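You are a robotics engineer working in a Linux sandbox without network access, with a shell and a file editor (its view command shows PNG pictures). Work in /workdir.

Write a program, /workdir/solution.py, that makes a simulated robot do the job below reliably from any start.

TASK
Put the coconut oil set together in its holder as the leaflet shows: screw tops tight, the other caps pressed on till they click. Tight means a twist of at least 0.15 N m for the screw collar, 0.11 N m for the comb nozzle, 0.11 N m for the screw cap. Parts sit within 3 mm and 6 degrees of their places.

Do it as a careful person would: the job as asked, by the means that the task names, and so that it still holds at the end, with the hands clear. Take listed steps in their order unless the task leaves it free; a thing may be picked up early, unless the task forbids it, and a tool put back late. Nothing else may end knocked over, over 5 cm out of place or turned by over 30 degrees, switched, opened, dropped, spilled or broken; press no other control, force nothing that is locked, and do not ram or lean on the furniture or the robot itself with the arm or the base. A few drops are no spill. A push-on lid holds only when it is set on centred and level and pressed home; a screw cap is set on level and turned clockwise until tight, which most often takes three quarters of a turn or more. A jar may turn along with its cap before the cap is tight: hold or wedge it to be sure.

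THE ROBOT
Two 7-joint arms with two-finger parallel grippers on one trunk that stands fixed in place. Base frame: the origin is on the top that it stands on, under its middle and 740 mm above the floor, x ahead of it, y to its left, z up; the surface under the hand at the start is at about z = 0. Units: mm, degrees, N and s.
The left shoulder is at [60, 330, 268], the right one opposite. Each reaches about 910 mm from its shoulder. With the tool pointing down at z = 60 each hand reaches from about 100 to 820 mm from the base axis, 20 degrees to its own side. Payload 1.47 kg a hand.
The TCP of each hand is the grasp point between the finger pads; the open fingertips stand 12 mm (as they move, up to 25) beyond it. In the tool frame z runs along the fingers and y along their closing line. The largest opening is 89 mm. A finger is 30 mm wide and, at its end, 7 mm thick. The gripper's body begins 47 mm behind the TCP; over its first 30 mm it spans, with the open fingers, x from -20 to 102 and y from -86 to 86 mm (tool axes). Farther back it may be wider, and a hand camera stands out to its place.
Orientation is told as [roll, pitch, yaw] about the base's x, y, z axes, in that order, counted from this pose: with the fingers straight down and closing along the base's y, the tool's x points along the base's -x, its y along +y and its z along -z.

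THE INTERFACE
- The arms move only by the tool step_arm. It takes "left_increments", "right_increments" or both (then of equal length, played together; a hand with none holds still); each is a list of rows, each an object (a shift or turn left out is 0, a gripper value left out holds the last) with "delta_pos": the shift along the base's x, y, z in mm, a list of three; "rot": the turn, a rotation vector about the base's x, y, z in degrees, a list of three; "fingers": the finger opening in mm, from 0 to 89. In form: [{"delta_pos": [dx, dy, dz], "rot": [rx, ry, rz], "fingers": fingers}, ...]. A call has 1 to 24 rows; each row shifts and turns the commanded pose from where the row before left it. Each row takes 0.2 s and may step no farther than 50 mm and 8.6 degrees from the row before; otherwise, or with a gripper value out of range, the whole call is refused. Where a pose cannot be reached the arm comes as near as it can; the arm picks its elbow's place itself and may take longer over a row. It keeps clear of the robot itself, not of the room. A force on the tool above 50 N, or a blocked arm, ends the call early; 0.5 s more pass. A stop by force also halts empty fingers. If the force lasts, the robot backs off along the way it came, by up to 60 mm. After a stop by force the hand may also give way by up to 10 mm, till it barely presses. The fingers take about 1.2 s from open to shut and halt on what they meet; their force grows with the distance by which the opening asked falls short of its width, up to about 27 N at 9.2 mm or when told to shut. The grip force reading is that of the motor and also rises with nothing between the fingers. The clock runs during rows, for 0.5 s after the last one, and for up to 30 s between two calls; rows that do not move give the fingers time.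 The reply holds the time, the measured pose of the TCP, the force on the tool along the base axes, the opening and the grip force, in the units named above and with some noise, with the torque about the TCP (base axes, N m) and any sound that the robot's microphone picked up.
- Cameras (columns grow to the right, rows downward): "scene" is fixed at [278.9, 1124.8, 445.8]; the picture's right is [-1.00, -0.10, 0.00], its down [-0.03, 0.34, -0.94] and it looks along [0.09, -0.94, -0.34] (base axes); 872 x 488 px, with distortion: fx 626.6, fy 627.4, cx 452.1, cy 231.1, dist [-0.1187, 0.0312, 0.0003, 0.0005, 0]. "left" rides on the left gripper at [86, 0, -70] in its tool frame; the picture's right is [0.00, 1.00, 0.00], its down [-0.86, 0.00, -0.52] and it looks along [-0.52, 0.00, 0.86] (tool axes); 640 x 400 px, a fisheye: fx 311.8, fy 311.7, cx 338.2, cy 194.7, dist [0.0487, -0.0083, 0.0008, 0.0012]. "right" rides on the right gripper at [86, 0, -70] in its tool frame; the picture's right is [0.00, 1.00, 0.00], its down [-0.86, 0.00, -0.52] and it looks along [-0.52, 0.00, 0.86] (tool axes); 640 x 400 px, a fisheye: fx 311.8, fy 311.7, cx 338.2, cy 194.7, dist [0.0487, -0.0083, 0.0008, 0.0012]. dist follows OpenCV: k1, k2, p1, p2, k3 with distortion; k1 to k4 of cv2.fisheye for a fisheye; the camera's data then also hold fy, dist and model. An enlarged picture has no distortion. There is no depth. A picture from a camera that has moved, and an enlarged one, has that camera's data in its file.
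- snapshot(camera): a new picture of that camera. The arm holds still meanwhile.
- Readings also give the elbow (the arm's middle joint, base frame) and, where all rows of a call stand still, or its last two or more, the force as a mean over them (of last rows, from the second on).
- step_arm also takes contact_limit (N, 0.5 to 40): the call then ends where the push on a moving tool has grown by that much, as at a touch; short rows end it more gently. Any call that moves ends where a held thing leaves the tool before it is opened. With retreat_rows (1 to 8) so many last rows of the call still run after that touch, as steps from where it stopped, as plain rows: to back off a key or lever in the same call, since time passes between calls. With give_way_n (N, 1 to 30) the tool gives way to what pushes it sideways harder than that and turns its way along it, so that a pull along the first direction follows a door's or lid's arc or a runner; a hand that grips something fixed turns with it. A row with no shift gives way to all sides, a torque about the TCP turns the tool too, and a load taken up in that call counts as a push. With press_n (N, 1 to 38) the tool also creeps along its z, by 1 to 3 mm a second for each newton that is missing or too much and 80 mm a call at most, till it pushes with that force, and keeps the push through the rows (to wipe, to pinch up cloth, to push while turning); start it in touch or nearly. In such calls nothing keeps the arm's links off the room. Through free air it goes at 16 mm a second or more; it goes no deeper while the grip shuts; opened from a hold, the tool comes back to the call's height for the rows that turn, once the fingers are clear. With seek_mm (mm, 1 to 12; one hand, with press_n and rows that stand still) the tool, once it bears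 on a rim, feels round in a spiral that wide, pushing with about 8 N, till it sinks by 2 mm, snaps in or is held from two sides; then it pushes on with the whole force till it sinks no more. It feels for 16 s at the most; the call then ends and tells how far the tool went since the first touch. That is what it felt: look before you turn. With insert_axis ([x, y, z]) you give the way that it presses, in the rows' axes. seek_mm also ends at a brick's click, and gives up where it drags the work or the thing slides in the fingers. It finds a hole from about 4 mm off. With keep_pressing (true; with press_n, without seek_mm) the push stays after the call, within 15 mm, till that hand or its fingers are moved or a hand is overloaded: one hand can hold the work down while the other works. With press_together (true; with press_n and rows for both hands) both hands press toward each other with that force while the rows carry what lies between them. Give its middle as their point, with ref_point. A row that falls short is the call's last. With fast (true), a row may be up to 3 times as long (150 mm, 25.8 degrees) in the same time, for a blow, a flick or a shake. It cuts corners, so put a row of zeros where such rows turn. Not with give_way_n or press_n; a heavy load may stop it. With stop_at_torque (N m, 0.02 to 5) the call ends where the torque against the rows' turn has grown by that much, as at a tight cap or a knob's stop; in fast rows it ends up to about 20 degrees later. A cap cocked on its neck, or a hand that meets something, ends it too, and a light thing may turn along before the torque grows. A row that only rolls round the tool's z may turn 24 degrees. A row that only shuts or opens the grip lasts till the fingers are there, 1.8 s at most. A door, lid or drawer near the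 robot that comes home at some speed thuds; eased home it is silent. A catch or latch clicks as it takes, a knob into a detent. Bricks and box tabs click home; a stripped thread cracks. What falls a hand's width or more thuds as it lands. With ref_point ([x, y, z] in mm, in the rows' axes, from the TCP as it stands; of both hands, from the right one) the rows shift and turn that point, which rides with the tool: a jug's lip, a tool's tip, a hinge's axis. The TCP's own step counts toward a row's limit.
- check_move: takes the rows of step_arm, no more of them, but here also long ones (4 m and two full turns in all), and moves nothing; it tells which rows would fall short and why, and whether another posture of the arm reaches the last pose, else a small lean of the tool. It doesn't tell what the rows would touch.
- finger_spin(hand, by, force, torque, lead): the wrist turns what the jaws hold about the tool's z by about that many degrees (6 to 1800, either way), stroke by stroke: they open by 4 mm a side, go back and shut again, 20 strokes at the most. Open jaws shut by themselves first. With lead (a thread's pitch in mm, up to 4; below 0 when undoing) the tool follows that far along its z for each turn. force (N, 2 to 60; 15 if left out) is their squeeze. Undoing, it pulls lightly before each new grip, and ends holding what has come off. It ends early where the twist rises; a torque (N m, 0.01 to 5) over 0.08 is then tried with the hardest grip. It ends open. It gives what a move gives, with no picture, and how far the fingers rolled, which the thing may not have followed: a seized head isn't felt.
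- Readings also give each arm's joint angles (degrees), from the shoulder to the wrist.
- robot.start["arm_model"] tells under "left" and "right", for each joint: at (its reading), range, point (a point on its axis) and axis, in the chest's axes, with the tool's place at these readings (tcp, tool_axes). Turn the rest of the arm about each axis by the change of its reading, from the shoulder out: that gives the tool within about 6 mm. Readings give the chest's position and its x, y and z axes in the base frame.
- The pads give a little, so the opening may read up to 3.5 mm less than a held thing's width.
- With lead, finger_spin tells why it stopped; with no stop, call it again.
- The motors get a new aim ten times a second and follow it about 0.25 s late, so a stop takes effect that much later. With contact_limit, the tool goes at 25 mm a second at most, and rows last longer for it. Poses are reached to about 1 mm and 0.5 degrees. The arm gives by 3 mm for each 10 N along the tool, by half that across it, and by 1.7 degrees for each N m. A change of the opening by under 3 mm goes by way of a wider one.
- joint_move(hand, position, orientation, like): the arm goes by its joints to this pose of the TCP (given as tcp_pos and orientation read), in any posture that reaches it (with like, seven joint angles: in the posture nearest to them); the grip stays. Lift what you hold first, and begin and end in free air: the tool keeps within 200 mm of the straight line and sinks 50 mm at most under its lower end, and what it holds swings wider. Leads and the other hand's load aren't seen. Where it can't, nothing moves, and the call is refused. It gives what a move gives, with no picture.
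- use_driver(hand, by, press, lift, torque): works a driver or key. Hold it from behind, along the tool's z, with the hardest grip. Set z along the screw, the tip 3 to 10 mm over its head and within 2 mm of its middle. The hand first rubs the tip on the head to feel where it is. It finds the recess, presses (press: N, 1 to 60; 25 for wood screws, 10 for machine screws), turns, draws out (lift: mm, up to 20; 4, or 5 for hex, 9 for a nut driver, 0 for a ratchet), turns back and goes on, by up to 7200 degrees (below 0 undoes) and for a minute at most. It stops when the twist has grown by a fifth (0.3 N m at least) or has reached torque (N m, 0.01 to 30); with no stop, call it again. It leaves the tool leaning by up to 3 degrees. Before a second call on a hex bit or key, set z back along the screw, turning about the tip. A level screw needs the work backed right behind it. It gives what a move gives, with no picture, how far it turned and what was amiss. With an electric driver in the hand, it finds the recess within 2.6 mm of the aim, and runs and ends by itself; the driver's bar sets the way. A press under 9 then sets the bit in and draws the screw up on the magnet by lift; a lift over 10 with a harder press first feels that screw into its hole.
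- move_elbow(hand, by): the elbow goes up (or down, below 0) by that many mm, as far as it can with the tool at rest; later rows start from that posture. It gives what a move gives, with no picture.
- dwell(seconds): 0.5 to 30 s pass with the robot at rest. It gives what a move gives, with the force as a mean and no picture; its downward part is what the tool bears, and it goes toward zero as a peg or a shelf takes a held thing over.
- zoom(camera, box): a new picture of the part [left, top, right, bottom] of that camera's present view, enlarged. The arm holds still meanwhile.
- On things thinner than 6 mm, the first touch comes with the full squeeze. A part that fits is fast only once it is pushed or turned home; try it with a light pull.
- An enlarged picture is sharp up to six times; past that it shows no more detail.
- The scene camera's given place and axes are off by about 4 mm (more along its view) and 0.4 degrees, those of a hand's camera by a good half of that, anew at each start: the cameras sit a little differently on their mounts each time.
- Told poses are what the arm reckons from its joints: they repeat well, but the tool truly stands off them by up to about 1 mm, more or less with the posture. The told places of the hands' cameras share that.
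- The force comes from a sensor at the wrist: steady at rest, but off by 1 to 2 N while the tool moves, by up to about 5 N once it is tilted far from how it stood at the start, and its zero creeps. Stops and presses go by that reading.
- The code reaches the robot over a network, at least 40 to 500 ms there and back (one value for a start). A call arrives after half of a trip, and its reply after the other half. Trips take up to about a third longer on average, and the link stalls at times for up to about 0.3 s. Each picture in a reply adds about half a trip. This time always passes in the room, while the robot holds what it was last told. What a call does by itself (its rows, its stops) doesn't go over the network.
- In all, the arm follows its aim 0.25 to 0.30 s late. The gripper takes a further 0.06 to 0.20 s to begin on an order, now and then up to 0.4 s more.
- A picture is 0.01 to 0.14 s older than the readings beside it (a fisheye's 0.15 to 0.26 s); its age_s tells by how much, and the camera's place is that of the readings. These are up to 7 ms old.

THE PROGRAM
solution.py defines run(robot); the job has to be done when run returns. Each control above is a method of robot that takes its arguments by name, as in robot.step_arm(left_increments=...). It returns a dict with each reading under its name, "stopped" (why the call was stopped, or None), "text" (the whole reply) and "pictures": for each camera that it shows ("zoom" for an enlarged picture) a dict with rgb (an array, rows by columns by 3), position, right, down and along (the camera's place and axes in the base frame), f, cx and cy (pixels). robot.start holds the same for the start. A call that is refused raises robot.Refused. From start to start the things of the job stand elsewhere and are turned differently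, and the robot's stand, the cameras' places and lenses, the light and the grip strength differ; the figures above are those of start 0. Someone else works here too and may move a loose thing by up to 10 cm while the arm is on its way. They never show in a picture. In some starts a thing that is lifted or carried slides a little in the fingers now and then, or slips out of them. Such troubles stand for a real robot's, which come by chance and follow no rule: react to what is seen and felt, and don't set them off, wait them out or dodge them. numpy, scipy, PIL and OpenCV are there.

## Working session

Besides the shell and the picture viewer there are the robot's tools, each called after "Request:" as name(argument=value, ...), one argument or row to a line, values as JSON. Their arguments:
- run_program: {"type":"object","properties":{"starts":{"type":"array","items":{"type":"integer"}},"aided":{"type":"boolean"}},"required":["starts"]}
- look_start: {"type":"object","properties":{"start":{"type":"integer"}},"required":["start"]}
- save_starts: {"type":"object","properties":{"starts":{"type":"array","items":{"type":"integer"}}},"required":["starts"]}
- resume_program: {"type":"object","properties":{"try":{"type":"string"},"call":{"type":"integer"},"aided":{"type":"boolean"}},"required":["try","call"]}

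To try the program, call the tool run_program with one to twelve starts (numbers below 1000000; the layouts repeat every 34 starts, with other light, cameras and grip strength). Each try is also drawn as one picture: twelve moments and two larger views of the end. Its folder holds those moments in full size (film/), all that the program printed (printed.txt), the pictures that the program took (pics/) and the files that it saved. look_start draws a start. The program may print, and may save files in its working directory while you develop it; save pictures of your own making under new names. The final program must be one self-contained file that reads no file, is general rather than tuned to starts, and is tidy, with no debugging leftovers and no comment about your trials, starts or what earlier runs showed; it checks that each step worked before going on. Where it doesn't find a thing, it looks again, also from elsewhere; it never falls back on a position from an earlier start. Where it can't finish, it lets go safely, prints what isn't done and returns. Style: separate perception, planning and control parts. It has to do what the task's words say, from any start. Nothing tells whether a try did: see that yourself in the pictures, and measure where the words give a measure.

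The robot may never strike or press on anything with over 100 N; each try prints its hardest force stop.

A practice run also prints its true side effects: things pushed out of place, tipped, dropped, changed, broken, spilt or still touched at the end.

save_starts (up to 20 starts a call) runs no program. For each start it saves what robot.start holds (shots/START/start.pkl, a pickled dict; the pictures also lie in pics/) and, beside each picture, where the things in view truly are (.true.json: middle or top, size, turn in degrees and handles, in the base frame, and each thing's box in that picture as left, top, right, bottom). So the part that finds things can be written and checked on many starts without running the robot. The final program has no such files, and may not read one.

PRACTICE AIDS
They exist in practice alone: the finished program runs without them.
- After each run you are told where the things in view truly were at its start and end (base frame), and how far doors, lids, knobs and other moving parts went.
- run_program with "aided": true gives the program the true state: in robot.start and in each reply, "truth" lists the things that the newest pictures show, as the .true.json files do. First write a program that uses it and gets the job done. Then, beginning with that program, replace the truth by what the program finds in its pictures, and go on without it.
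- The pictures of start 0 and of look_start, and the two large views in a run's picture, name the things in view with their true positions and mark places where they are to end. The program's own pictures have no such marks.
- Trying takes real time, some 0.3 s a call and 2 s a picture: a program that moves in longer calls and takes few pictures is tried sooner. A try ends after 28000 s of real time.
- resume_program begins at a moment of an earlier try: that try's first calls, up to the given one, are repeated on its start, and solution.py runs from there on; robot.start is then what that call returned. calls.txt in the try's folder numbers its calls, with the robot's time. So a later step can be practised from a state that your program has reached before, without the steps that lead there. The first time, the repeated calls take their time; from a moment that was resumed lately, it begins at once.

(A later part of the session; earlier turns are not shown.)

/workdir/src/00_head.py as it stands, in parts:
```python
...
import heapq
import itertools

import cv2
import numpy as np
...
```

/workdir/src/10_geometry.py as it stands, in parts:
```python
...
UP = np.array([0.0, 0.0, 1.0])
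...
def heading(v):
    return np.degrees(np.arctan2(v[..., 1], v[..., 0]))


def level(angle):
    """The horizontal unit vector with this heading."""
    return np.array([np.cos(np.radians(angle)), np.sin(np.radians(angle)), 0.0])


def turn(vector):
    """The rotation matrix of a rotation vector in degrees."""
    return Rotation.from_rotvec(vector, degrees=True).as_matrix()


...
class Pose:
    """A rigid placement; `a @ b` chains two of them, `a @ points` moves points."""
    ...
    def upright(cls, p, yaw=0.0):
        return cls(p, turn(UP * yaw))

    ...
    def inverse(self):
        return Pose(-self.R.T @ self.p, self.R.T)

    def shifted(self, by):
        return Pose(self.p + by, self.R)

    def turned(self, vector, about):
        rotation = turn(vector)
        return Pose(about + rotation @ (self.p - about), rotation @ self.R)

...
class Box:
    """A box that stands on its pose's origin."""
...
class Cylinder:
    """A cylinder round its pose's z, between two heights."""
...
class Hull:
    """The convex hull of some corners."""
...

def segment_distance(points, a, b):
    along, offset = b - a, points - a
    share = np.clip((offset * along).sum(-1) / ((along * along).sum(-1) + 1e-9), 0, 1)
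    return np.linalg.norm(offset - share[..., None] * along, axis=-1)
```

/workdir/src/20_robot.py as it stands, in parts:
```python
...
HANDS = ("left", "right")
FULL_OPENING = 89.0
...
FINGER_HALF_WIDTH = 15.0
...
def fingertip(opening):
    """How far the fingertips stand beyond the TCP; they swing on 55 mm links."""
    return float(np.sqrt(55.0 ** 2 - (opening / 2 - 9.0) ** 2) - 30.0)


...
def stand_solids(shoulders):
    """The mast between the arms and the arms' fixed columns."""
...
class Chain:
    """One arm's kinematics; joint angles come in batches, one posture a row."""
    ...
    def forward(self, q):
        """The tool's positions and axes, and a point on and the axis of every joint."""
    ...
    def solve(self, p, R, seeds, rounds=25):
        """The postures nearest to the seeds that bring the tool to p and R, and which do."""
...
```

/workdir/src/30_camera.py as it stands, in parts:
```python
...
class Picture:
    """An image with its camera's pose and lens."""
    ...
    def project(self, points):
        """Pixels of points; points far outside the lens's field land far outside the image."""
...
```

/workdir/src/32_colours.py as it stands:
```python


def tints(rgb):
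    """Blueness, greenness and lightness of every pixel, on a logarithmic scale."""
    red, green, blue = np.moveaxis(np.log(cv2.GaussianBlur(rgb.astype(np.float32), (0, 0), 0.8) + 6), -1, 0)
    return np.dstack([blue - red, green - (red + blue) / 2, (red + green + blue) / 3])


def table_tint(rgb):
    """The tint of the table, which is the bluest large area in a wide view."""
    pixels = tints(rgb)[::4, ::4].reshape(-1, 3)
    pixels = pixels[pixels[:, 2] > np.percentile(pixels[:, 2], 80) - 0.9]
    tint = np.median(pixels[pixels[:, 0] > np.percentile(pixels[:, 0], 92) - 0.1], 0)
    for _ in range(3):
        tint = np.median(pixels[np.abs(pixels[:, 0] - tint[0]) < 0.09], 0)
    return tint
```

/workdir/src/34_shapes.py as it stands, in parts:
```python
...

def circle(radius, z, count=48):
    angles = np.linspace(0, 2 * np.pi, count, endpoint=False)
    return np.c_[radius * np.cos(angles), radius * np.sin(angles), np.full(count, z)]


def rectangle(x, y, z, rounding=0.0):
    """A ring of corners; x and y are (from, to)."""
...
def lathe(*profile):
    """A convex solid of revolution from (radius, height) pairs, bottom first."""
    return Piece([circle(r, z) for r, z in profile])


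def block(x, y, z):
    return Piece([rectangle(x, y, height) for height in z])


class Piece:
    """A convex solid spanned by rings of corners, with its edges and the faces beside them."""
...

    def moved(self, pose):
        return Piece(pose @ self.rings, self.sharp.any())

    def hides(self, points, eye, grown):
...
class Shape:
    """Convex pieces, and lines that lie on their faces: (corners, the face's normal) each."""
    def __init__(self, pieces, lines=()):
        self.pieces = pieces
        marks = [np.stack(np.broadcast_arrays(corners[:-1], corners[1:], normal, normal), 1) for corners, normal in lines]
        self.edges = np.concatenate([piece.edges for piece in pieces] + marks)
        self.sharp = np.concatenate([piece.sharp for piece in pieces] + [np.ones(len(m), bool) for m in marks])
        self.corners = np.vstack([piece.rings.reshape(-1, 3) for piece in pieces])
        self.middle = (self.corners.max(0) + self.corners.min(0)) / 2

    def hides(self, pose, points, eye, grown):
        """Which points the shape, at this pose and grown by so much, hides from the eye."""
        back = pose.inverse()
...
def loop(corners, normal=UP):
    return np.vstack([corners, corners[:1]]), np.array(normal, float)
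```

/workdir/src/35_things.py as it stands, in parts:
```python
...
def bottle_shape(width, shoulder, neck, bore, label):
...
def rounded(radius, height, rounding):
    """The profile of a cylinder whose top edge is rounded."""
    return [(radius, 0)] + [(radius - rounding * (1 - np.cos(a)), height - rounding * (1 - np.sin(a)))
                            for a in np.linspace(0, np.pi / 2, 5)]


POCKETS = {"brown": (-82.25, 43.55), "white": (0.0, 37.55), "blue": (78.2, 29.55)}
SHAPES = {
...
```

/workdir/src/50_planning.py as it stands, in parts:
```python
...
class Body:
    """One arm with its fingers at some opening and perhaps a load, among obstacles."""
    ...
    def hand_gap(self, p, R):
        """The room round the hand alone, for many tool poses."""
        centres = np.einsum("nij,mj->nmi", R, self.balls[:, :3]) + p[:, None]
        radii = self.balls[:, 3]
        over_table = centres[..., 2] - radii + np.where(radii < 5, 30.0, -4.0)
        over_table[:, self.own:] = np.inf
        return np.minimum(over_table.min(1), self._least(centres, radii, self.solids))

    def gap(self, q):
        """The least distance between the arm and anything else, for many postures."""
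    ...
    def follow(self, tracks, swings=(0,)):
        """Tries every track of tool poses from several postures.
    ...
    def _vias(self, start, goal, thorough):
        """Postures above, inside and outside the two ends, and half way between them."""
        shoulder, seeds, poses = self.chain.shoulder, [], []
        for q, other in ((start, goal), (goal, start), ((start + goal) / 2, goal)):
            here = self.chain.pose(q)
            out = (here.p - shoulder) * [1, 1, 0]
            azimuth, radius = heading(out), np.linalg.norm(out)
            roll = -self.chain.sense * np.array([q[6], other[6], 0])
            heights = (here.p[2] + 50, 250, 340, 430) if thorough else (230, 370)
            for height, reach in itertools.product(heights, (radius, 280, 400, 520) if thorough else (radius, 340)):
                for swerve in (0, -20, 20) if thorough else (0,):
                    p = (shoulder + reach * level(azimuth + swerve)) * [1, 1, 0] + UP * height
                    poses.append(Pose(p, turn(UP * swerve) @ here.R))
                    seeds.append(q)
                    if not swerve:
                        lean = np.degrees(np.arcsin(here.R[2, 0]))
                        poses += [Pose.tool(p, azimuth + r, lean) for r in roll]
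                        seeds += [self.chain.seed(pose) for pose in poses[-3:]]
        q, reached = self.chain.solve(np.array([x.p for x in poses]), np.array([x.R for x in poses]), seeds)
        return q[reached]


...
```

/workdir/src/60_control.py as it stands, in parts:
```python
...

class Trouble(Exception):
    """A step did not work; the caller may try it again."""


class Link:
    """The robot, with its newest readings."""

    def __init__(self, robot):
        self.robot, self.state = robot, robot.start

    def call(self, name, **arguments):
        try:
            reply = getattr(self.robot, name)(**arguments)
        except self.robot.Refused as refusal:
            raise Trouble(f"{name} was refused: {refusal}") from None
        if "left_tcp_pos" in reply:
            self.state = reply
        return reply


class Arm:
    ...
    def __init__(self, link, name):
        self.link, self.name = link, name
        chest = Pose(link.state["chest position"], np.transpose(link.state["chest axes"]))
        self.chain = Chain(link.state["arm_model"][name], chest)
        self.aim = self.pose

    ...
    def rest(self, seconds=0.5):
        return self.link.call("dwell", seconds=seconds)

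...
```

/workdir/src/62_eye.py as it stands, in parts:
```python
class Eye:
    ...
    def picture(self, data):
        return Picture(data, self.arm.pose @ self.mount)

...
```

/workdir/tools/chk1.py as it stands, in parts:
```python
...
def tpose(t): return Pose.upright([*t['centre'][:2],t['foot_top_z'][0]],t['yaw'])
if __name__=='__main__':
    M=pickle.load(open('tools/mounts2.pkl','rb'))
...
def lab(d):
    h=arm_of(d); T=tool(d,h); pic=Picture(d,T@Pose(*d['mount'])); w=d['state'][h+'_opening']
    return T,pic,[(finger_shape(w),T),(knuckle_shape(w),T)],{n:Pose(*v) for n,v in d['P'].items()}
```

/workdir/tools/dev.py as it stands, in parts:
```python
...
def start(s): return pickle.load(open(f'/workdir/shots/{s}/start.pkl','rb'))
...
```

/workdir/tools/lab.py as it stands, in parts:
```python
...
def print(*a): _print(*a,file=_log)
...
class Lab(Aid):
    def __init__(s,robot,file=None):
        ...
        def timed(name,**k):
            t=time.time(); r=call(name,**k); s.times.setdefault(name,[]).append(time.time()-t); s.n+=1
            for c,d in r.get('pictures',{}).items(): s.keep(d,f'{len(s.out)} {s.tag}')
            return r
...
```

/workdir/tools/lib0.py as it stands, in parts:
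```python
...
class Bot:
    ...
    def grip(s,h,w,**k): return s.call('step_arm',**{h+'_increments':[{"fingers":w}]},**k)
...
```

View /workdir/view/a.png

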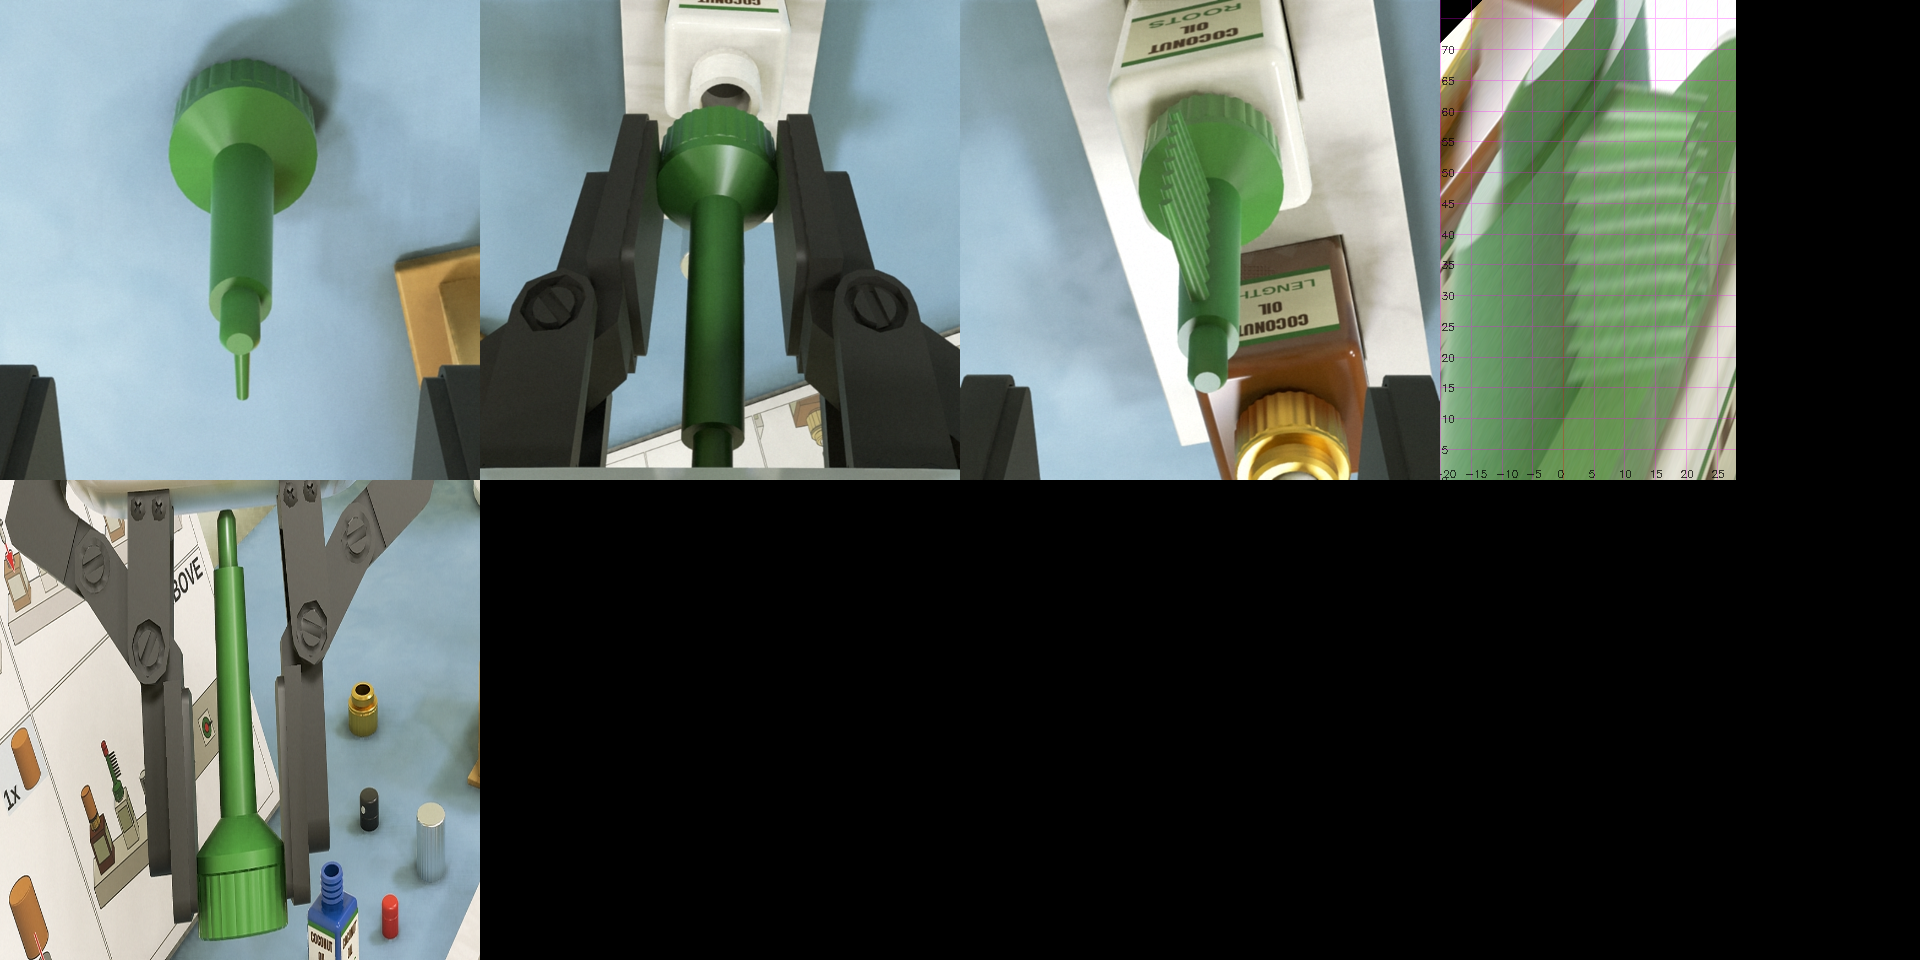

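```bash
cd /workdir; python3 - <<'E'
import re
def sub(f,a,b,n=1):
    s=open(f).read(); assert a in s,(f,a); open(f,'w').write(s.replace(a,b,n))
sub('src/00_head.py','import itertools\n','import itertools\nfrom typing import NamedTuple\n')
sub('src/10_geometry.py','''def segment_distance''','''class Wall:
    """All that lies beyond a plane."""

    def __init__(self, normal, offset):
        self.normal, self.offset = normal, offset

    def distance(self, points):
        return self.offset - points @ self.normal


def segment_distance''')
sub('src/34_shapes.py','''def block(x, y, z):
    return Piece([rectangle(x, y, height) for height in z])''','''def cuboid(x, y, z, creases=True):
    return Piece([rectangle(x, y, height) for height in z], creases)''')
sub('src/34_shapes.py','''    def moved(self, pose):
        return Piece(pose @ self.rings, self.sharp.any())
''','''    def solid(self, pose, pad):
        """The cylinder or the hull that stands for the piece as an obstacle."""
        corners = self.rings.reshape(-1, 3)
        low, high = corners.min(0), corners.max(0)
        if self.rings.shape[1] == ROUND:
            return Cylinder(pose, high[0], low[2], high[2], pad)
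        if self.rings.shape[1] == 4 and np.ptp(self.rings[..., :2], axis=0).any():
            return Hull(pose @ corners, pad)
        return Box(pose @ Pose([*self.middle[:2], low[2]]), high - low, pad)
''')
sub('src/34_shapes.py','def circle(radius, z, count=48):\n    angles = np.linspace(0, 2 * np.pi, count, endpoint=False)\n    return np.c_[radius * np.cos(angles), radius * np.sin(angles), np.full(count, z)]',
 'ROUND = 48\n\n\ndef circle(radius, z):\n    angles = np.linspace(0, 2 * np.pi, ROUND, endpoint=False)\n    return np.c_[radius * np.cos(angles), radius * np.sin(angles), np.full(ROUND, z)]')
sub('src/34_shapes.py','''        self.middle = (self.corners.max(0) + self.corners.min(0)) / 2

''','''        self.middle = (self.corners.max(0) + self.corners.min(0)) / 2
        self.height = self.corners[:, 2].max()

''')
for f in ('src/35_things.py','src/62_eye.py','tools/lab.py'):
    s=open(f).read(); open(f,'w').write(re.sub(r'\bblock\(','cuboid(',s))
s=open('src/35_things.py').read(); i=s.index('POCKETS = ')
s=s[:i]+'''def mouth(radius):
    """The rim of the opening in a part's underside."""
    return loop(circle(radius, 0), -UP)


POCKETS = {"brown": (-82.25, 43.55), "white": (0.0, 37.55), "blue": (78.2, 29.55)}
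BLOCK_HOLES = (Pose((-26, 0, 8)), Pose((26, 0, 8)))
SHAPES = {
    "leaflet": Shape([Piece([rectangle((-210, 210), (-97, 97), 0), rectangle((-210, 210), (38, 42), 266)])]),
    "block": Shape([cuboid((-50.5, 50.5), (-20.3, 20.3), (5, 66)), cuboid((-58, 58), (-28, 28), (0, 6))]),
    "holder": Shape([cuboid((-125, 125), (-40, 40), (0, 32))],
                    [loop(rectangle((x - w / 2, x + w / 2), (-w / 2, w / 2), 32)) for x, w in POCKETS.values()]),
    "brown": bottle_shape(42, 74, 9.35, 7.15, (17, 36.8)),
    "white": bottle_shape(36, 84, 9.35, 7.15, (14.5, 46.8)),
    "blue": bottle_shape(28, 58, 7.35, 5.15, (11.4, 22.6)),
    "pump": Shape([lathe((1.55, 0), (1.55, 33)), lathe((1.55, 32), (4.45, 38), (4.45, 58)), lathe((9.55, 58), (9.55, 59.5)),
                   lathe((6.2, 59), (5.3, 71.5)), lathe((2, 71), (2, 82.4), (1.4, 83))]),
    "roller": Shape([lathe((3.9, 0), (4.75, 0.85), (4.75, 6.5)), lathe((7.42, 6), (7.42, 14.1), (5.0, 16.6)),
                     lathe((5, 15), (4.3, 16.6), (2.5, 18.3), (0.5, 19))]),
    "collar": Shape([lathe((13.1, 0), (13.1, 14.9)), lathe((10.55, 14), (10.55, 19.9), (9.57, 21))],
                    [loop(circle(6.87, 21)), mouth(10.6)]),
    "nozzle": Shape([lathe((13.48, 0), (13.48, 13.9), (5.45, 19.85)), lathe((5.45, 19.8), (4.5, 62)),
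                     lathe((2.8, 61), (2.8, 70.5), (1.85, 72)), cuboid((4, 20.5), (-0.7, 0.7), (24.5, 56), creases=False)],
                    [mouth(10.6)]),
    "cap": Shape([lathe(*rounded(11.5, 29, 1.3))], [mouth(8.5)]),
    "tip": Shape([lathe(*rounded(6.35, 16, 1.4))], [mouth(3.2)]),
    "button": Shape([lathe(*rounded(7.9, 16, 0.95))], [mouth(2.3)]),
    "hood": Shape([lathe(*rounded(13.15, 34, 1.05))], [mouth(10.7)]),
}
'''
open('src/35_things.py','w').write(s)
sub('src/50_planning.py','''        over_table = centres[..., 2] - radii + np.where(radii < 5, 30.0, -4.0)
        over_table[:, self.own:] = np.inf
''','''        over_table = centres[..., 2] - radii + np.where(radii < 8, 22.0, -4.0)
        over_table[:, self.own:] = (centres[..., 2] - radii)[:, self.own:]
''')
sub('src/50_planning.py','else (230, 370)','else (180, 250, 370)')
E
cat > src/25_parts.py <<'E'


# ======================================================================================
# The set
# ======================================================================================

class Part(NamedTuple):
    """One part of the set. Heights count from a part's foot, along its axis."""

    title: str
    onto: str           # what it is fitted to
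    how: str            # "set", "press" or "screw"
    seat: float         # the height of its foot over that thing's foot when it is home
    travel: float       # how far above its seat it may first bear, once it has found its way
    width: float        # between the fingers
    reach: float        # the height that the fingertips go down to
    waist: float        # the height at which it is gripped when it lies
    twist: float = 0.0  # what counts as tight, in N m


PARTS = {
    "brown": Part("brown bottle", "holder", "set", 8, 2.5, 42, 48, 42),
    "white": Part("white bottle", "holder", "set", 8, 2.5, 36, 55, 52),
    "blue": Part("blue bottle", "holder", "set", 8, 2.5, 28, 36, 38),
    "pump": Part("pump", "brown", "set", 29.7, 2.5, 12, 62.5, 66),
    "roller": Part("roller ball insert", "blue", "press", 66, 3.5, 15, 7.5, 11),
    "cap": Part("screw cap", "blue", "screw", 60.3, 9.0, 23, 8, 21, 0.11),
    "collar": Part("screw collar", "brown", "screw", 76.5, 9.0, 27, 3, 9, 0.15),
    "nozzle": Part("comb nozzle", "white", "screw", 87, 9.0, 27, 4, 8, 0.11),
    "tip": Part("tip cap", "nozzle", "press", 62, 4.0, 13, 3, 11),
    "button": Part("pump button", "pump", "press", 75.5, 4.0, 16, 3, 11),
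    "hood": Part("pump hood", "collar", "press", 15.5, 3.0, 26, 12, 25),
}
E
cat > src/52_world.py <<'E'


class World:
    """Where the things are, as far as they have been found."""

    def __init__(self, table):
        self.table = table
        self.places = {}
        self.surveyed = False

    def covers(self, skip=()):
        return [(SHAPES[name], pose) for name, pose in self.places.items() if name not in skip]

    def things(self, skip=()):
        return [piece.solid(pose, 6.0 if name == "leaflet" else 1.0) for name, pose in self.places.items()
                if name not in skip for piece in SHAPES[name].pieces]

    def solids(self, skip=()):
        """All that an arm has to keep clear of, with a blanket over what may not have been found yet."""
        solids = self.things(skip) + self.table.walls()
        if not self.surveyed:
            solids.append(Wall(-UP, -130.0 if "leaflet" in self.places else -280.0))
        return solids

    def seat(self, name):
        """The pose of a part that is home."""
        part = PARTS[name]
        return self.places[part.onto] @ Pose((POCKETS.get(name, (0,))[0], 0, part.seat))

    def stack(self, name):
        """The things that stand in line with a part's seat."""
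        seat = self.seat(name)
        return [other for other, pose in self.places.items() if other in PARTS and other != name
                and np.linalg.norm((pose.p - seat.p)[:2]) < 8]

    def top(self, names):
        return max((self.places[name] @ SHAPES[name].corners)[:, 2].max() for name in names)
E
cat > src/54_plans.py <<'E'


SWINGS = (0, -30, 30, -60, 60)
SPARE_OPENING = 14.0
ROLL_LIMIT = 152.0


class Move(NamedTuple):
    """A way down to a tool pose from a hover above it."""

    hand: str
    hover: Pose
    goal: Pose
    q: np.ndarray
    score: float


def is_upright(pose):
    return pose.tilt < 20


def is_inverted(pose):
    return pose.tilt > 160


def grasp(name, pose, facing, lean):
    """The tool pose that grips a part, reckoned from the fingertips' lower corner."""
    part = PARTS[name]
    tool = Pose.tool((0, 0, 0), facing, lean)
    side = -np.sign(lean) or 1.0
    if is_upright(pose) or is_inverted(pose):
        foot = pose @ (0, 0, part.reach if is_upright(pose) else SHAPES[name].height - 3)
        corner = foot + side * level(facing) * FINGER_HALF_WIDTH * max(0.0, 1 - abs(lean) / 45)
    else:
        corner = pose @ (0, 0, part.waist)
        corner[2] = max(1.0, corner[2] - 14)
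    return tool.shifted(corner - tool @ (side * FINGER_HALF_WIDTH, 0, fingertip(part.width)))


def facings(name, pose):
    """The headings that the camera may have in a grasp."""
    if not (is_upright(pose) or is_inverted(pose)):
        return heading(pose.R[:, 2]) + np.array([0, 180])
    return pose.yaw + np.arange(0, 360, 90 if name in POCKETS else 180 if name == "nozzle" else 15)


def load_balls(name, grip):
    """Balls (x, y, z, radius) that fill a held part, in the tool frame."""
    corners = SHAPES[name].corners
    radius = np.hypot(corners[:, 0], corners[:, 1]).max()
    heights = np.linspace(radius / 2, SHAPES[name].height - radius / 2, 5)
    return np.c_[grip @ np.outer(heights, UP), np.full(5, radius)]


def lowest_finger_point(tool, opening):
    return (tool @ [(x, 0, fingertip(opening)) for x in (-FINGER_HALF_WIDTH, FINGER_HALF_WIDTH)])[:, 2].min()


class Planner:
    """Chooses hands, grasps and postures. A hand that is not at work waits in its resting posture."""

    def __init__(self, world, chains):
        self.world, self.chains = world, chains
        self.stand = stand_solids([chain.shoulder for chain in chains.values()])
        self.resting = {hand: self._resting_posture(hand) for hand in HANDS}

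    def body(self, hand, opening, skip=(), load=None, other=None):
        """The arm among its obstacles; `other` is the other arm's posture and opening, if it is not at rest."""
        q, other_opening = other or (self.resting[other_hand(hand)], FULL_OPENING)
        solids = self.world.solids(skip) + self.stand + self.chains[other_hand(hand)].solids(q, other_opening)
        return Body(self.chains[hand], solids, opening, load)

    def _resting_posture(self, hand):
        """High up near its own shoulder, and as far from the other one and the middle of the work as may be."""
        chain, busy = self.chains[hand], self.chains[other_hand(hand)].shoulder + (300, 0, 0)
        body = Body(chain, self.world.table.walls() + self.stand, FULL_OPENING)
        poses = [Pose.tool(chain.shoulder + 270 * level(a) + UP * 170, a + 180) for a in range(-120, 121, 15)]
        options = [o for o in body.follow([[pose] for pose in poses]) if o[1] > 25]
        return max(options, key=lambda o: o[0] + 0.2 * min(np.linalg.norm(poses[o[2]].p - busy), 900))[3][0]

    def hands_by_nearness(self, point):
        return sorted(HANDS, key=lambda hand: abs(np.linalg.norm((point - self.chains[hand].shoulder)[:2]) - 380))

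    def _best(self, hand, body, goals, rises, bonus=None):
        """The best of the ways straight down to these goals, or None."""
        tracks = [[goal.shifted(UP * rise * share) for share in (1, 0.5, 0)] for goal, rise in zip(goals, rises)]
        options = body.follow(tracks, SWINGS) if tracks else []
        moves = [Move(hand, tracks[i][0], goals[i], q[0], score + (bonus[i] if bonus else 0)) for score, _, i, q in options]
        return max(moves, key=lambda move: move.score, default=None)

    def pick(self, hand, name, pose, leans=(0,)):
        """The best way to take hold of a part, or None."""
        opening = PARTS[name].width + SPARE_OPENING
        goals = [grasp(name, pose, facing, lean) for lean in leans for facing in facings(name, pose)]
        top = (pose @ SHAPES[name].corners)[:, 2].max()
        rises = [max(top + 20 - lowest_finger_point(goal, opening), 70 if name == "pump" else 0) for goal in goals]
        skip = [name] + [other for other, place in self.world.places.items()
                         if other in PARTS and np.linalg.norm((place.p - pose.p)[:2]) < 8]
        return self._best(hand, self.body(hand, opening, skip), goals, rises)

    def fit(self, hand, name, grip):
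        """The best way to bring a held part down to its seat, or None."""
        part, seat, stack = PARTS[name], self.world.seat(name), self.world.stack(name)
        yaws = seat.yaw + np.arange(0, 360, 90 if name in POCKETS else 15)
        goals = [Pose.upright(seat.p, yaw) @ grip.inverse() for yaw in yaws]
        rise = self.world.top(stack + ["holder"]) + HOVER.get(name, 14.0) - seat.p[2]
        body = self.body(hand, part.width + SPARE_OPENING, stack + [name])
        if part.how != "screw":
            return self._best(hand, body, goals, [rise] * len(goals))
        moves = [self._best(hand, body, goals[k::3], [rise] * len(goals)) for k in range(3)]
        return max((self._wound_back(move, name) for move in moves if move), key=lambda move: move.score, default=None)

    def roll_range(self, hand, name, q):
        """How far the wrist can turn clockwise, and how far back, with the fingers open for a new grip."""
        chain = self.chains[hand]
        body = self.body(hand, regrip_opening(name), self.world.stack(name) + [name])
        sign = -np.sign(chain.forward(q)[3][0, 6, 2])
        ranges = []
        for direction in (sign, -sign):
            rolls = np.arange(0, ROLL_LIMIT - direction * q[6], 6.0)
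            free = body.gap(q + np.outer(direction * rolls, np.eye(7)[6])) > 4 if len(rolls) else []
            ranges.append(6.0 * max(np.cumprod(free).sum() - 1, 0))
        return ranges

    def _wound_back(self, move, name):
        """The same move with the wrist turned back as far as it can, to leave room for screwing."""
        chain = self.chains[move.hand]
        low = chain.solve(move.goal.p, move.goal.R, move.q)[0][0]
        ahead, back = np.minimum(self.roll_range(move.hand, name, low), self.roll_range(move.hand, name, move.q))
        spare = max(back - 12, 0)
        hover, goal = (pose.turned(UP * spare, pose.p) for pose in (move.hover, move.goal))
        q = move.q + np.eye(7)[6] * spare * np.sign(chain.forward(move.q)[3][0, 6, 2])
        return Move(move.hand, hover, goal, q, move.score + 0.3 * min(ahead + back - 200, 40))


HOVER = {"roller": 22.0, "nozzle": 20.0}


def other_hand(hand):
    return HANDS[1 - HANDS.index(hand)]


def regrip_opening(name):
    return 50.0 if name == "nozzle" else PARTS[name].width + 10
E
cat > src/40_survey.py <<'E'


# ======================================================================================
# Perception: finding things on the table by their colours
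# ======================================================================================

CELL = 4.0


class View:
    """A wide picture with its colours taken relative to the table's, and the robot's solids at that time."""

    def __init__(self, picture, tint, robot_solids=()):
        self.picture, self.robot_solids = picture, list(robot_solids)
        self.tints = (tints(picture.rgb) - tint).astype(np.float16)

    def sample(self, image, points):
        return cv2.remap(image, self.picture.project(points).astype(np.float32), None, cv2.INTER_LINEAR)

    def bare_table(self):
        """The large areas of the table's colour."""
        smooth = cv2.blur(self.tints.astype(np.float32), (3, 3))
        mask = cv2.morphologyEx((likeness(smooth, "table") > 0.5).astype(np.uint8), cv2.MORPH_OPEN, np.ones((5, 5)))
        return large_parts(mask, 0.015 * mask.size).astype(np.uint8)


def large_parts(mask, least):
    labels = ndimage.label(mask)[0]
    return (np.bincount(labels.ravel()) > least)[labels] & (labels > 0)


class Table:
    """The rectangle of the table top, with a grid of cells on it."""

    def __init__(self, views):
        plane = np.stack(np.meshgrid(np.arange(-800, 1400, 8.0), np.arange(-1300, 1300, 8.0), [0], indexing="ij"), -1)[:, :, 0]
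        seen = plane[large_parts(sum(view.sample(view.bare_table(), plane) for view in views) > 0, 500)]
        if len(seen) < 2000:
            raise Trouble("the table is not in sight")
        angles = np.arange(-45, 45, 0.5)
        yaw = min(angles, key=lambda a: np.prod(np.ptp(np.percentile(seen[::3] @ turn(UP * a), [0.3, 99.7], 0), axis=0)[:2]))
        low, high = np.percentile(seen @ turn(UP * yaw), [0.05, 99.95], 0)
        self.pose, self.half = Pose.upright(turn(UP * yaw) @ (low + high) / 2, yaw), (high - low)[:2] / 2
        along = [np.arange(-half, half, CELL) for half in self.half]
        self.cells = self.pose @ np.stack(np.meshgrid(*along, [0], indexing="ij"), -1)[:, :, 0]

    def walls(self):
        """Nothing is known to be free beyond the edges that lie ahead of the robot."""
        edges = [(sign * self.pose.R[:, k], self.half[k]) for k in (0, 1) for sign in (-1, 1)]
        return [Wall(normal, normal @ self.pose.p + half - 20) for normal, half in edges if normal[0] > 0.5]

    def margin(self, points):
        """How far inside the table's edges the points lie."""
        return (self.half - np.abs((self.pose.inverse() @ points)[..., :2])).min(-1)
E
cat >> src/32_colours.py <<'E'


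COLOURS = {
    "table": ((-0.13, 0.18), (-0.07, 0.07), (-0.75, 1.0)),
    "pale": ((-0.56, -0.19), (-0.11, 0.08), (-0.45, 1.2)),
    "dark": ((-0.5, -0.05), (-0.1, 0.1), (-3.0, -0.6)),
    "brown": ((-1.2, -0.45), (-0.15, 0.06), (-1.4, -0.3)),
    "blue": ((0.15, 1.2), (-0.15, 0.07), (-1.4, -0.25)),
    "green": ((-0.8, -0.15), (0.22, 0.9), (-1.6, 0.0)),
    "red": ((-2.0, -0.7), (-0.9, -0.2), (-1.5, 0.2)),
    "gold": ((-2.2, -0.6), (0.14, 0.5), (-1.6, 0.4)),
    "orange": ((-1.6, -0.9), (-0.04, 0.15), (-1.0, 0.3)),
    "wood": ((-1.3, -0.65), (0.02, 0.22), (-0.8, 0.6)),
}
COLOUR_EDGES = np.array([0.08, 0.05, 0.2], np.float32)


def likeness(relative_tints, colour):
    """How well tints, less the table's, match a colour: 1 within its ranges, fading to 0 beyond them."""
    low, high = np.array(COLOURS[colour], np.float32).T
    return np.clip(np.minimum(relative_tints - low, high - relative_tints) / COLOUR_EDGES + 0.5, 0, 1).prod(-1)
E
cat > tools/feas.py <<'E'
from chk1 import *
def setup(s):
    st=start(s); chest=Pose(st["chest position"],np.transpose(st["chest axes"])); chains={h:Chain(st['arm_model'][h],chest) for h in HANDS}
    views=[View(Picture(d),table_tint(d['rgb'])) for d in st['pictures'].values()]
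    W=World(Table(views)); W.surveyed=True
    T=things(s)
    for n,t in T.items(): W.places[n]=tpose(t)
    W.places['nozzle']=W.places['nozzle']@Pose([-3.5,0,0]); W.places['block']=W.places['pump']@BLOCK_HOLES[0].inverse()
    return W,Planner(W,chains)
if __name__=='__main__':
  for s in map(int,sys.argv[1:]) if len(sys.argv)>1 else LAYOUTS:
    t0=time.time(); W,P=setup(s); out=[]
    for n in PARTS:
        if n not in W.places: out.append(n+'?'); W.places[n]=W.seat(n); continue
        pose=W.places[n]; grip=grasp(n,pose,pose.yaw,0).inverse()@pose
        F={h:P.fit(h,n,grip) for h in HANDS}; K={h:P.pick(h,n,pose) for h in HANDS}
        d=[(min(F[h].score,K[h].score),h) for h in HANDS if F[h] and K[h]]
        if d: out.append(f'{max(d)[1][0]}{max(d)[0]:.0f}')
        else:
            L={h[0]+str(l):round(m.score) for h in HANDS for l in (0,20,-20,40,-40) for m in [P.pick(h,n,pose,(l,))] if m}
            out.append(f'[{n} fit {({h[0]:round(m.score) for h,m in F.items() if m})} pick {L}]'.replace("'",'').replace(': ','='))
        W.places[n]=W.seat(n)
    print(s,round(W.table.pose.yaw),[round(w.offset) for w in W.table.walls()],*out,f'{time.time()-t0:.0f}s',flush=True)
E
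python3 - <<'E'
s=open('/workdir/src/60_control.py').read()
a=s.index('class Trouble'); b=s.index('class Link')
open('/workdir/src/60_control.py','w').write(s[:a]+s[b:])
open('/workdir/src/00_head.py','a').write('\n\n'+s[a:b].rstrip()+'\n')
E
(python3 tools/feas.py $(seq 0 2 33 | grep -vx 4) > /tmp/a.txt 2>&1 &  python3 tools/feas.py $(seq 1 2 33) > /tmp/b.txt 2>&1; wait); sort -n /tmp/a.txt /tmp/b.txt
```

```text
                          ~~~~~~~~~~~~~~~~~~~~~^^^^^^
                          ~~~~~~~~~~~~~~~~~~~~~^^^^^^
                        ~~~~~^^^
                        ~~~~~^^^
             ~~~~~~~^^^^^^^^^^
             ~~~~~~~^^^^^^^^^^
           ~~~^^^^^^^^^^^^^^^^^^^^^^^^^^^^^^^^^^^^^^^^^^^^^^^^^^^^^^^^^^^^^^^^^^^^^^^^^^^^^^^^^^^^
           ~~~^^^^^^^^^^^^^^^^^^^^^^^^^^^^^^^^^^^^^^^^^^^^^^^^^^^^^^^^^^^^^^^^^^^^^^^^^^^^^^^^^^^^
    return W,Planner(W,chains)
    return W,Planner(W,chains)
    return max(options, key=lambda o: o[0] + 0.2 * min(np.linalg.norm(poses[o[2]].p - busy), 900))[3][0]
    return max(options, key=lambda o: o[0] + 0.2 * min(np.linalg.norm(poses[o[2]].p - busy), 900))[3][0]
    self.resting = {hand: self._resting_posture(hand) for hand in HANDS}
    self.resting = {hand: self._resting_posture(hand) for hand in HANDS}
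    t0=time.time(); W,P=setup(s); out=[]
    t0=time.time(); W,P=setup(s); out=[]
  File "/workdir/src/54_plans.py", line 65, in __init__
  File "/workdir/src/54_plans.py", line 65, in __init__
  File "/workdir/src/54_plans.py", line 79, in _resting_posture
  File "/workdir/src/54_plans.py", line 79, in _resting_posture
  File "/workdir/tools/feas.py", line 12, in <module>
  File "/workdir/tools/feas.py", line 12, in <module>
  File "/workdir/tools/feas.py", line 9, in setup
  File "/workdir/tools/feas.py", line 9, in setup
Traceback (most recent call last):
Traceback (most recent call last):
ValueError: max() iterable argument is empty
ValueError: max() iterable argument is empty
```

```bash
cd /workdir && ls -la src tools && wc -l src/*.py
```

```text
src:
total 104
drwxr-xr-x 2 agent agent 4096 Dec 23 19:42 .
drwxr-xr-x 9 agent agent 4096 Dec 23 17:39 ..
-rw-r--r-- 1 agent agent  411 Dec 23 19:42 00_head.py
-rw-r--r-- 1 agent agent 5086 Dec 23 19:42 10_geometry.py
-rw-r--r-- 1 agent agent 7762 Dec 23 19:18 20_robot.py
-rw-r--r-- 1 agent agent 1659 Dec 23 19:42 25_parts.py
-rw-r--r-- 1 agent agent 6022 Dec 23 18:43 30_camera.py
-rw-r--r-- 1 agent agent 1677 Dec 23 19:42 32_colours.py
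-rw-r--r-- 1 agent agent 5627 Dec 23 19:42 34_shapes.py
-rw-r--r-- 1 agent agent 4168 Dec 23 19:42 35_things.py
-rw-r--r-- 1 agent agent 4934 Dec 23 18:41 36_fitting.py
-rw-r--r-- 1 agent agent 2624 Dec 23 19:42 40_survey.py
-rw-r--r-- 1 agent agent 8376 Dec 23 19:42 50_planning.py
-rw-r--r-- 1 agent agent 1454 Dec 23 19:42 52_world.py
-rw-r--r-- 1 agent agent 6900 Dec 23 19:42 54_plans.py
-rw-r--r-- 1 agent agent 4060 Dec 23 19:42 60_control.py
-rw-r--r-- 1 agent agent 1497 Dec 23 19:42 62_eye.py

tools:
total 132
drwxr-xr-x 3 agent agent 4096 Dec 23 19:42 .
drwxr-xr-x 9 agent agent 4096 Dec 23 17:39 ..
-rw-r--r-- 1 agent agent  641 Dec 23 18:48 EE.pkl
drwxr-xr-x 2 agent agent 4096 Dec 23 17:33 __pycache__
-rw-r--r-- 1 agent agent 2905 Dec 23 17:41 aid.py
-rw-r--r-- 1 agent agent  822 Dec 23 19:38 blk.py
-rw-r--r-- 1 agent agent  319 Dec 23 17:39 build.py
-rw-r--r-- 1 agent agent  862 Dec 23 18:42 bundle.py
-rw-r--r-- 1 agent agent  842 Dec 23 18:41 cal1.py
-rw-r--r-- 1 agent agent 1885 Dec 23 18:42 cal2.py
-rw-r--r-- 1 agent agent 2711 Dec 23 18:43 cal3.py
-rw-r--r-- 1 agent agent 2619 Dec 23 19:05 chk1.py
-rw-r--r-- 1 agent agent 1504 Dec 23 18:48 chk2.py
-rw-r--r-- 1 agent agent 1587 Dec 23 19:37 col.py
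-rw-r--r-- 1 agent agent  998 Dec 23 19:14 comp.py
-rw-r--r-- 1 agent agent  555 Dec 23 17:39 dev.py
-rw-r--r-- 1 agent agent 1427 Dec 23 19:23 exp.py
-rw-r--r-- 1 agent agent 1455 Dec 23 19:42 feas.py
-rw-r--r-- 1 agent agent 5254 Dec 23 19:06 geo.py
-rw-r--r-- 1 agent agent 1693 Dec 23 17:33 kin0.py
-rw-r--r-- 1 agent agent 8146 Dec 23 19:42 lab.py
-rw-r--r-- 1 agent agent 2671 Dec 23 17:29 lib0.py
-rw-r--r-- 1 agent agent  843 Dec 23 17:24 montage.py
-rw-r--r-- 1 agent agent  442 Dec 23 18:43 mounts.pkl
-rw-r--r-- 1 agent agent  442 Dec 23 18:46 mounts2.pkl
-rw-r--r-- 1 agent agent  550 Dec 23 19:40 noz.py
-rw-r--r-- 1 agent agent 1043 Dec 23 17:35 ortho.py
-rw-r--r-- 1 agent agent 1173 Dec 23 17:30 rectify.py
-rw-r--r-- 1 agent agent   66 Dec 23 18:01 shape.py
-rw-r--r-- 1 agent agent 1645 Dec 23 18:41 side.py
-rw-r--r-- 1 agent agent 2014 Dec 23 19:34 tab.py
   17 src/00_head.py
  155 src/10_geometry.py
  143 src/20_robot.py
   33 src/25_parts.py
   99 src/30_camera.py
   37 src/32_colours.py
  109 src/34_shapes.py
   73 src/35_things.py
   86 src/36_fitting.py
   54 src/40_survey.py
  164 src/50_planning.py
   37 src/52_world.py
  144 src/54_plans.py
   96 src/60_control.py
   34 src/62_eye.py
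 1281 total
```

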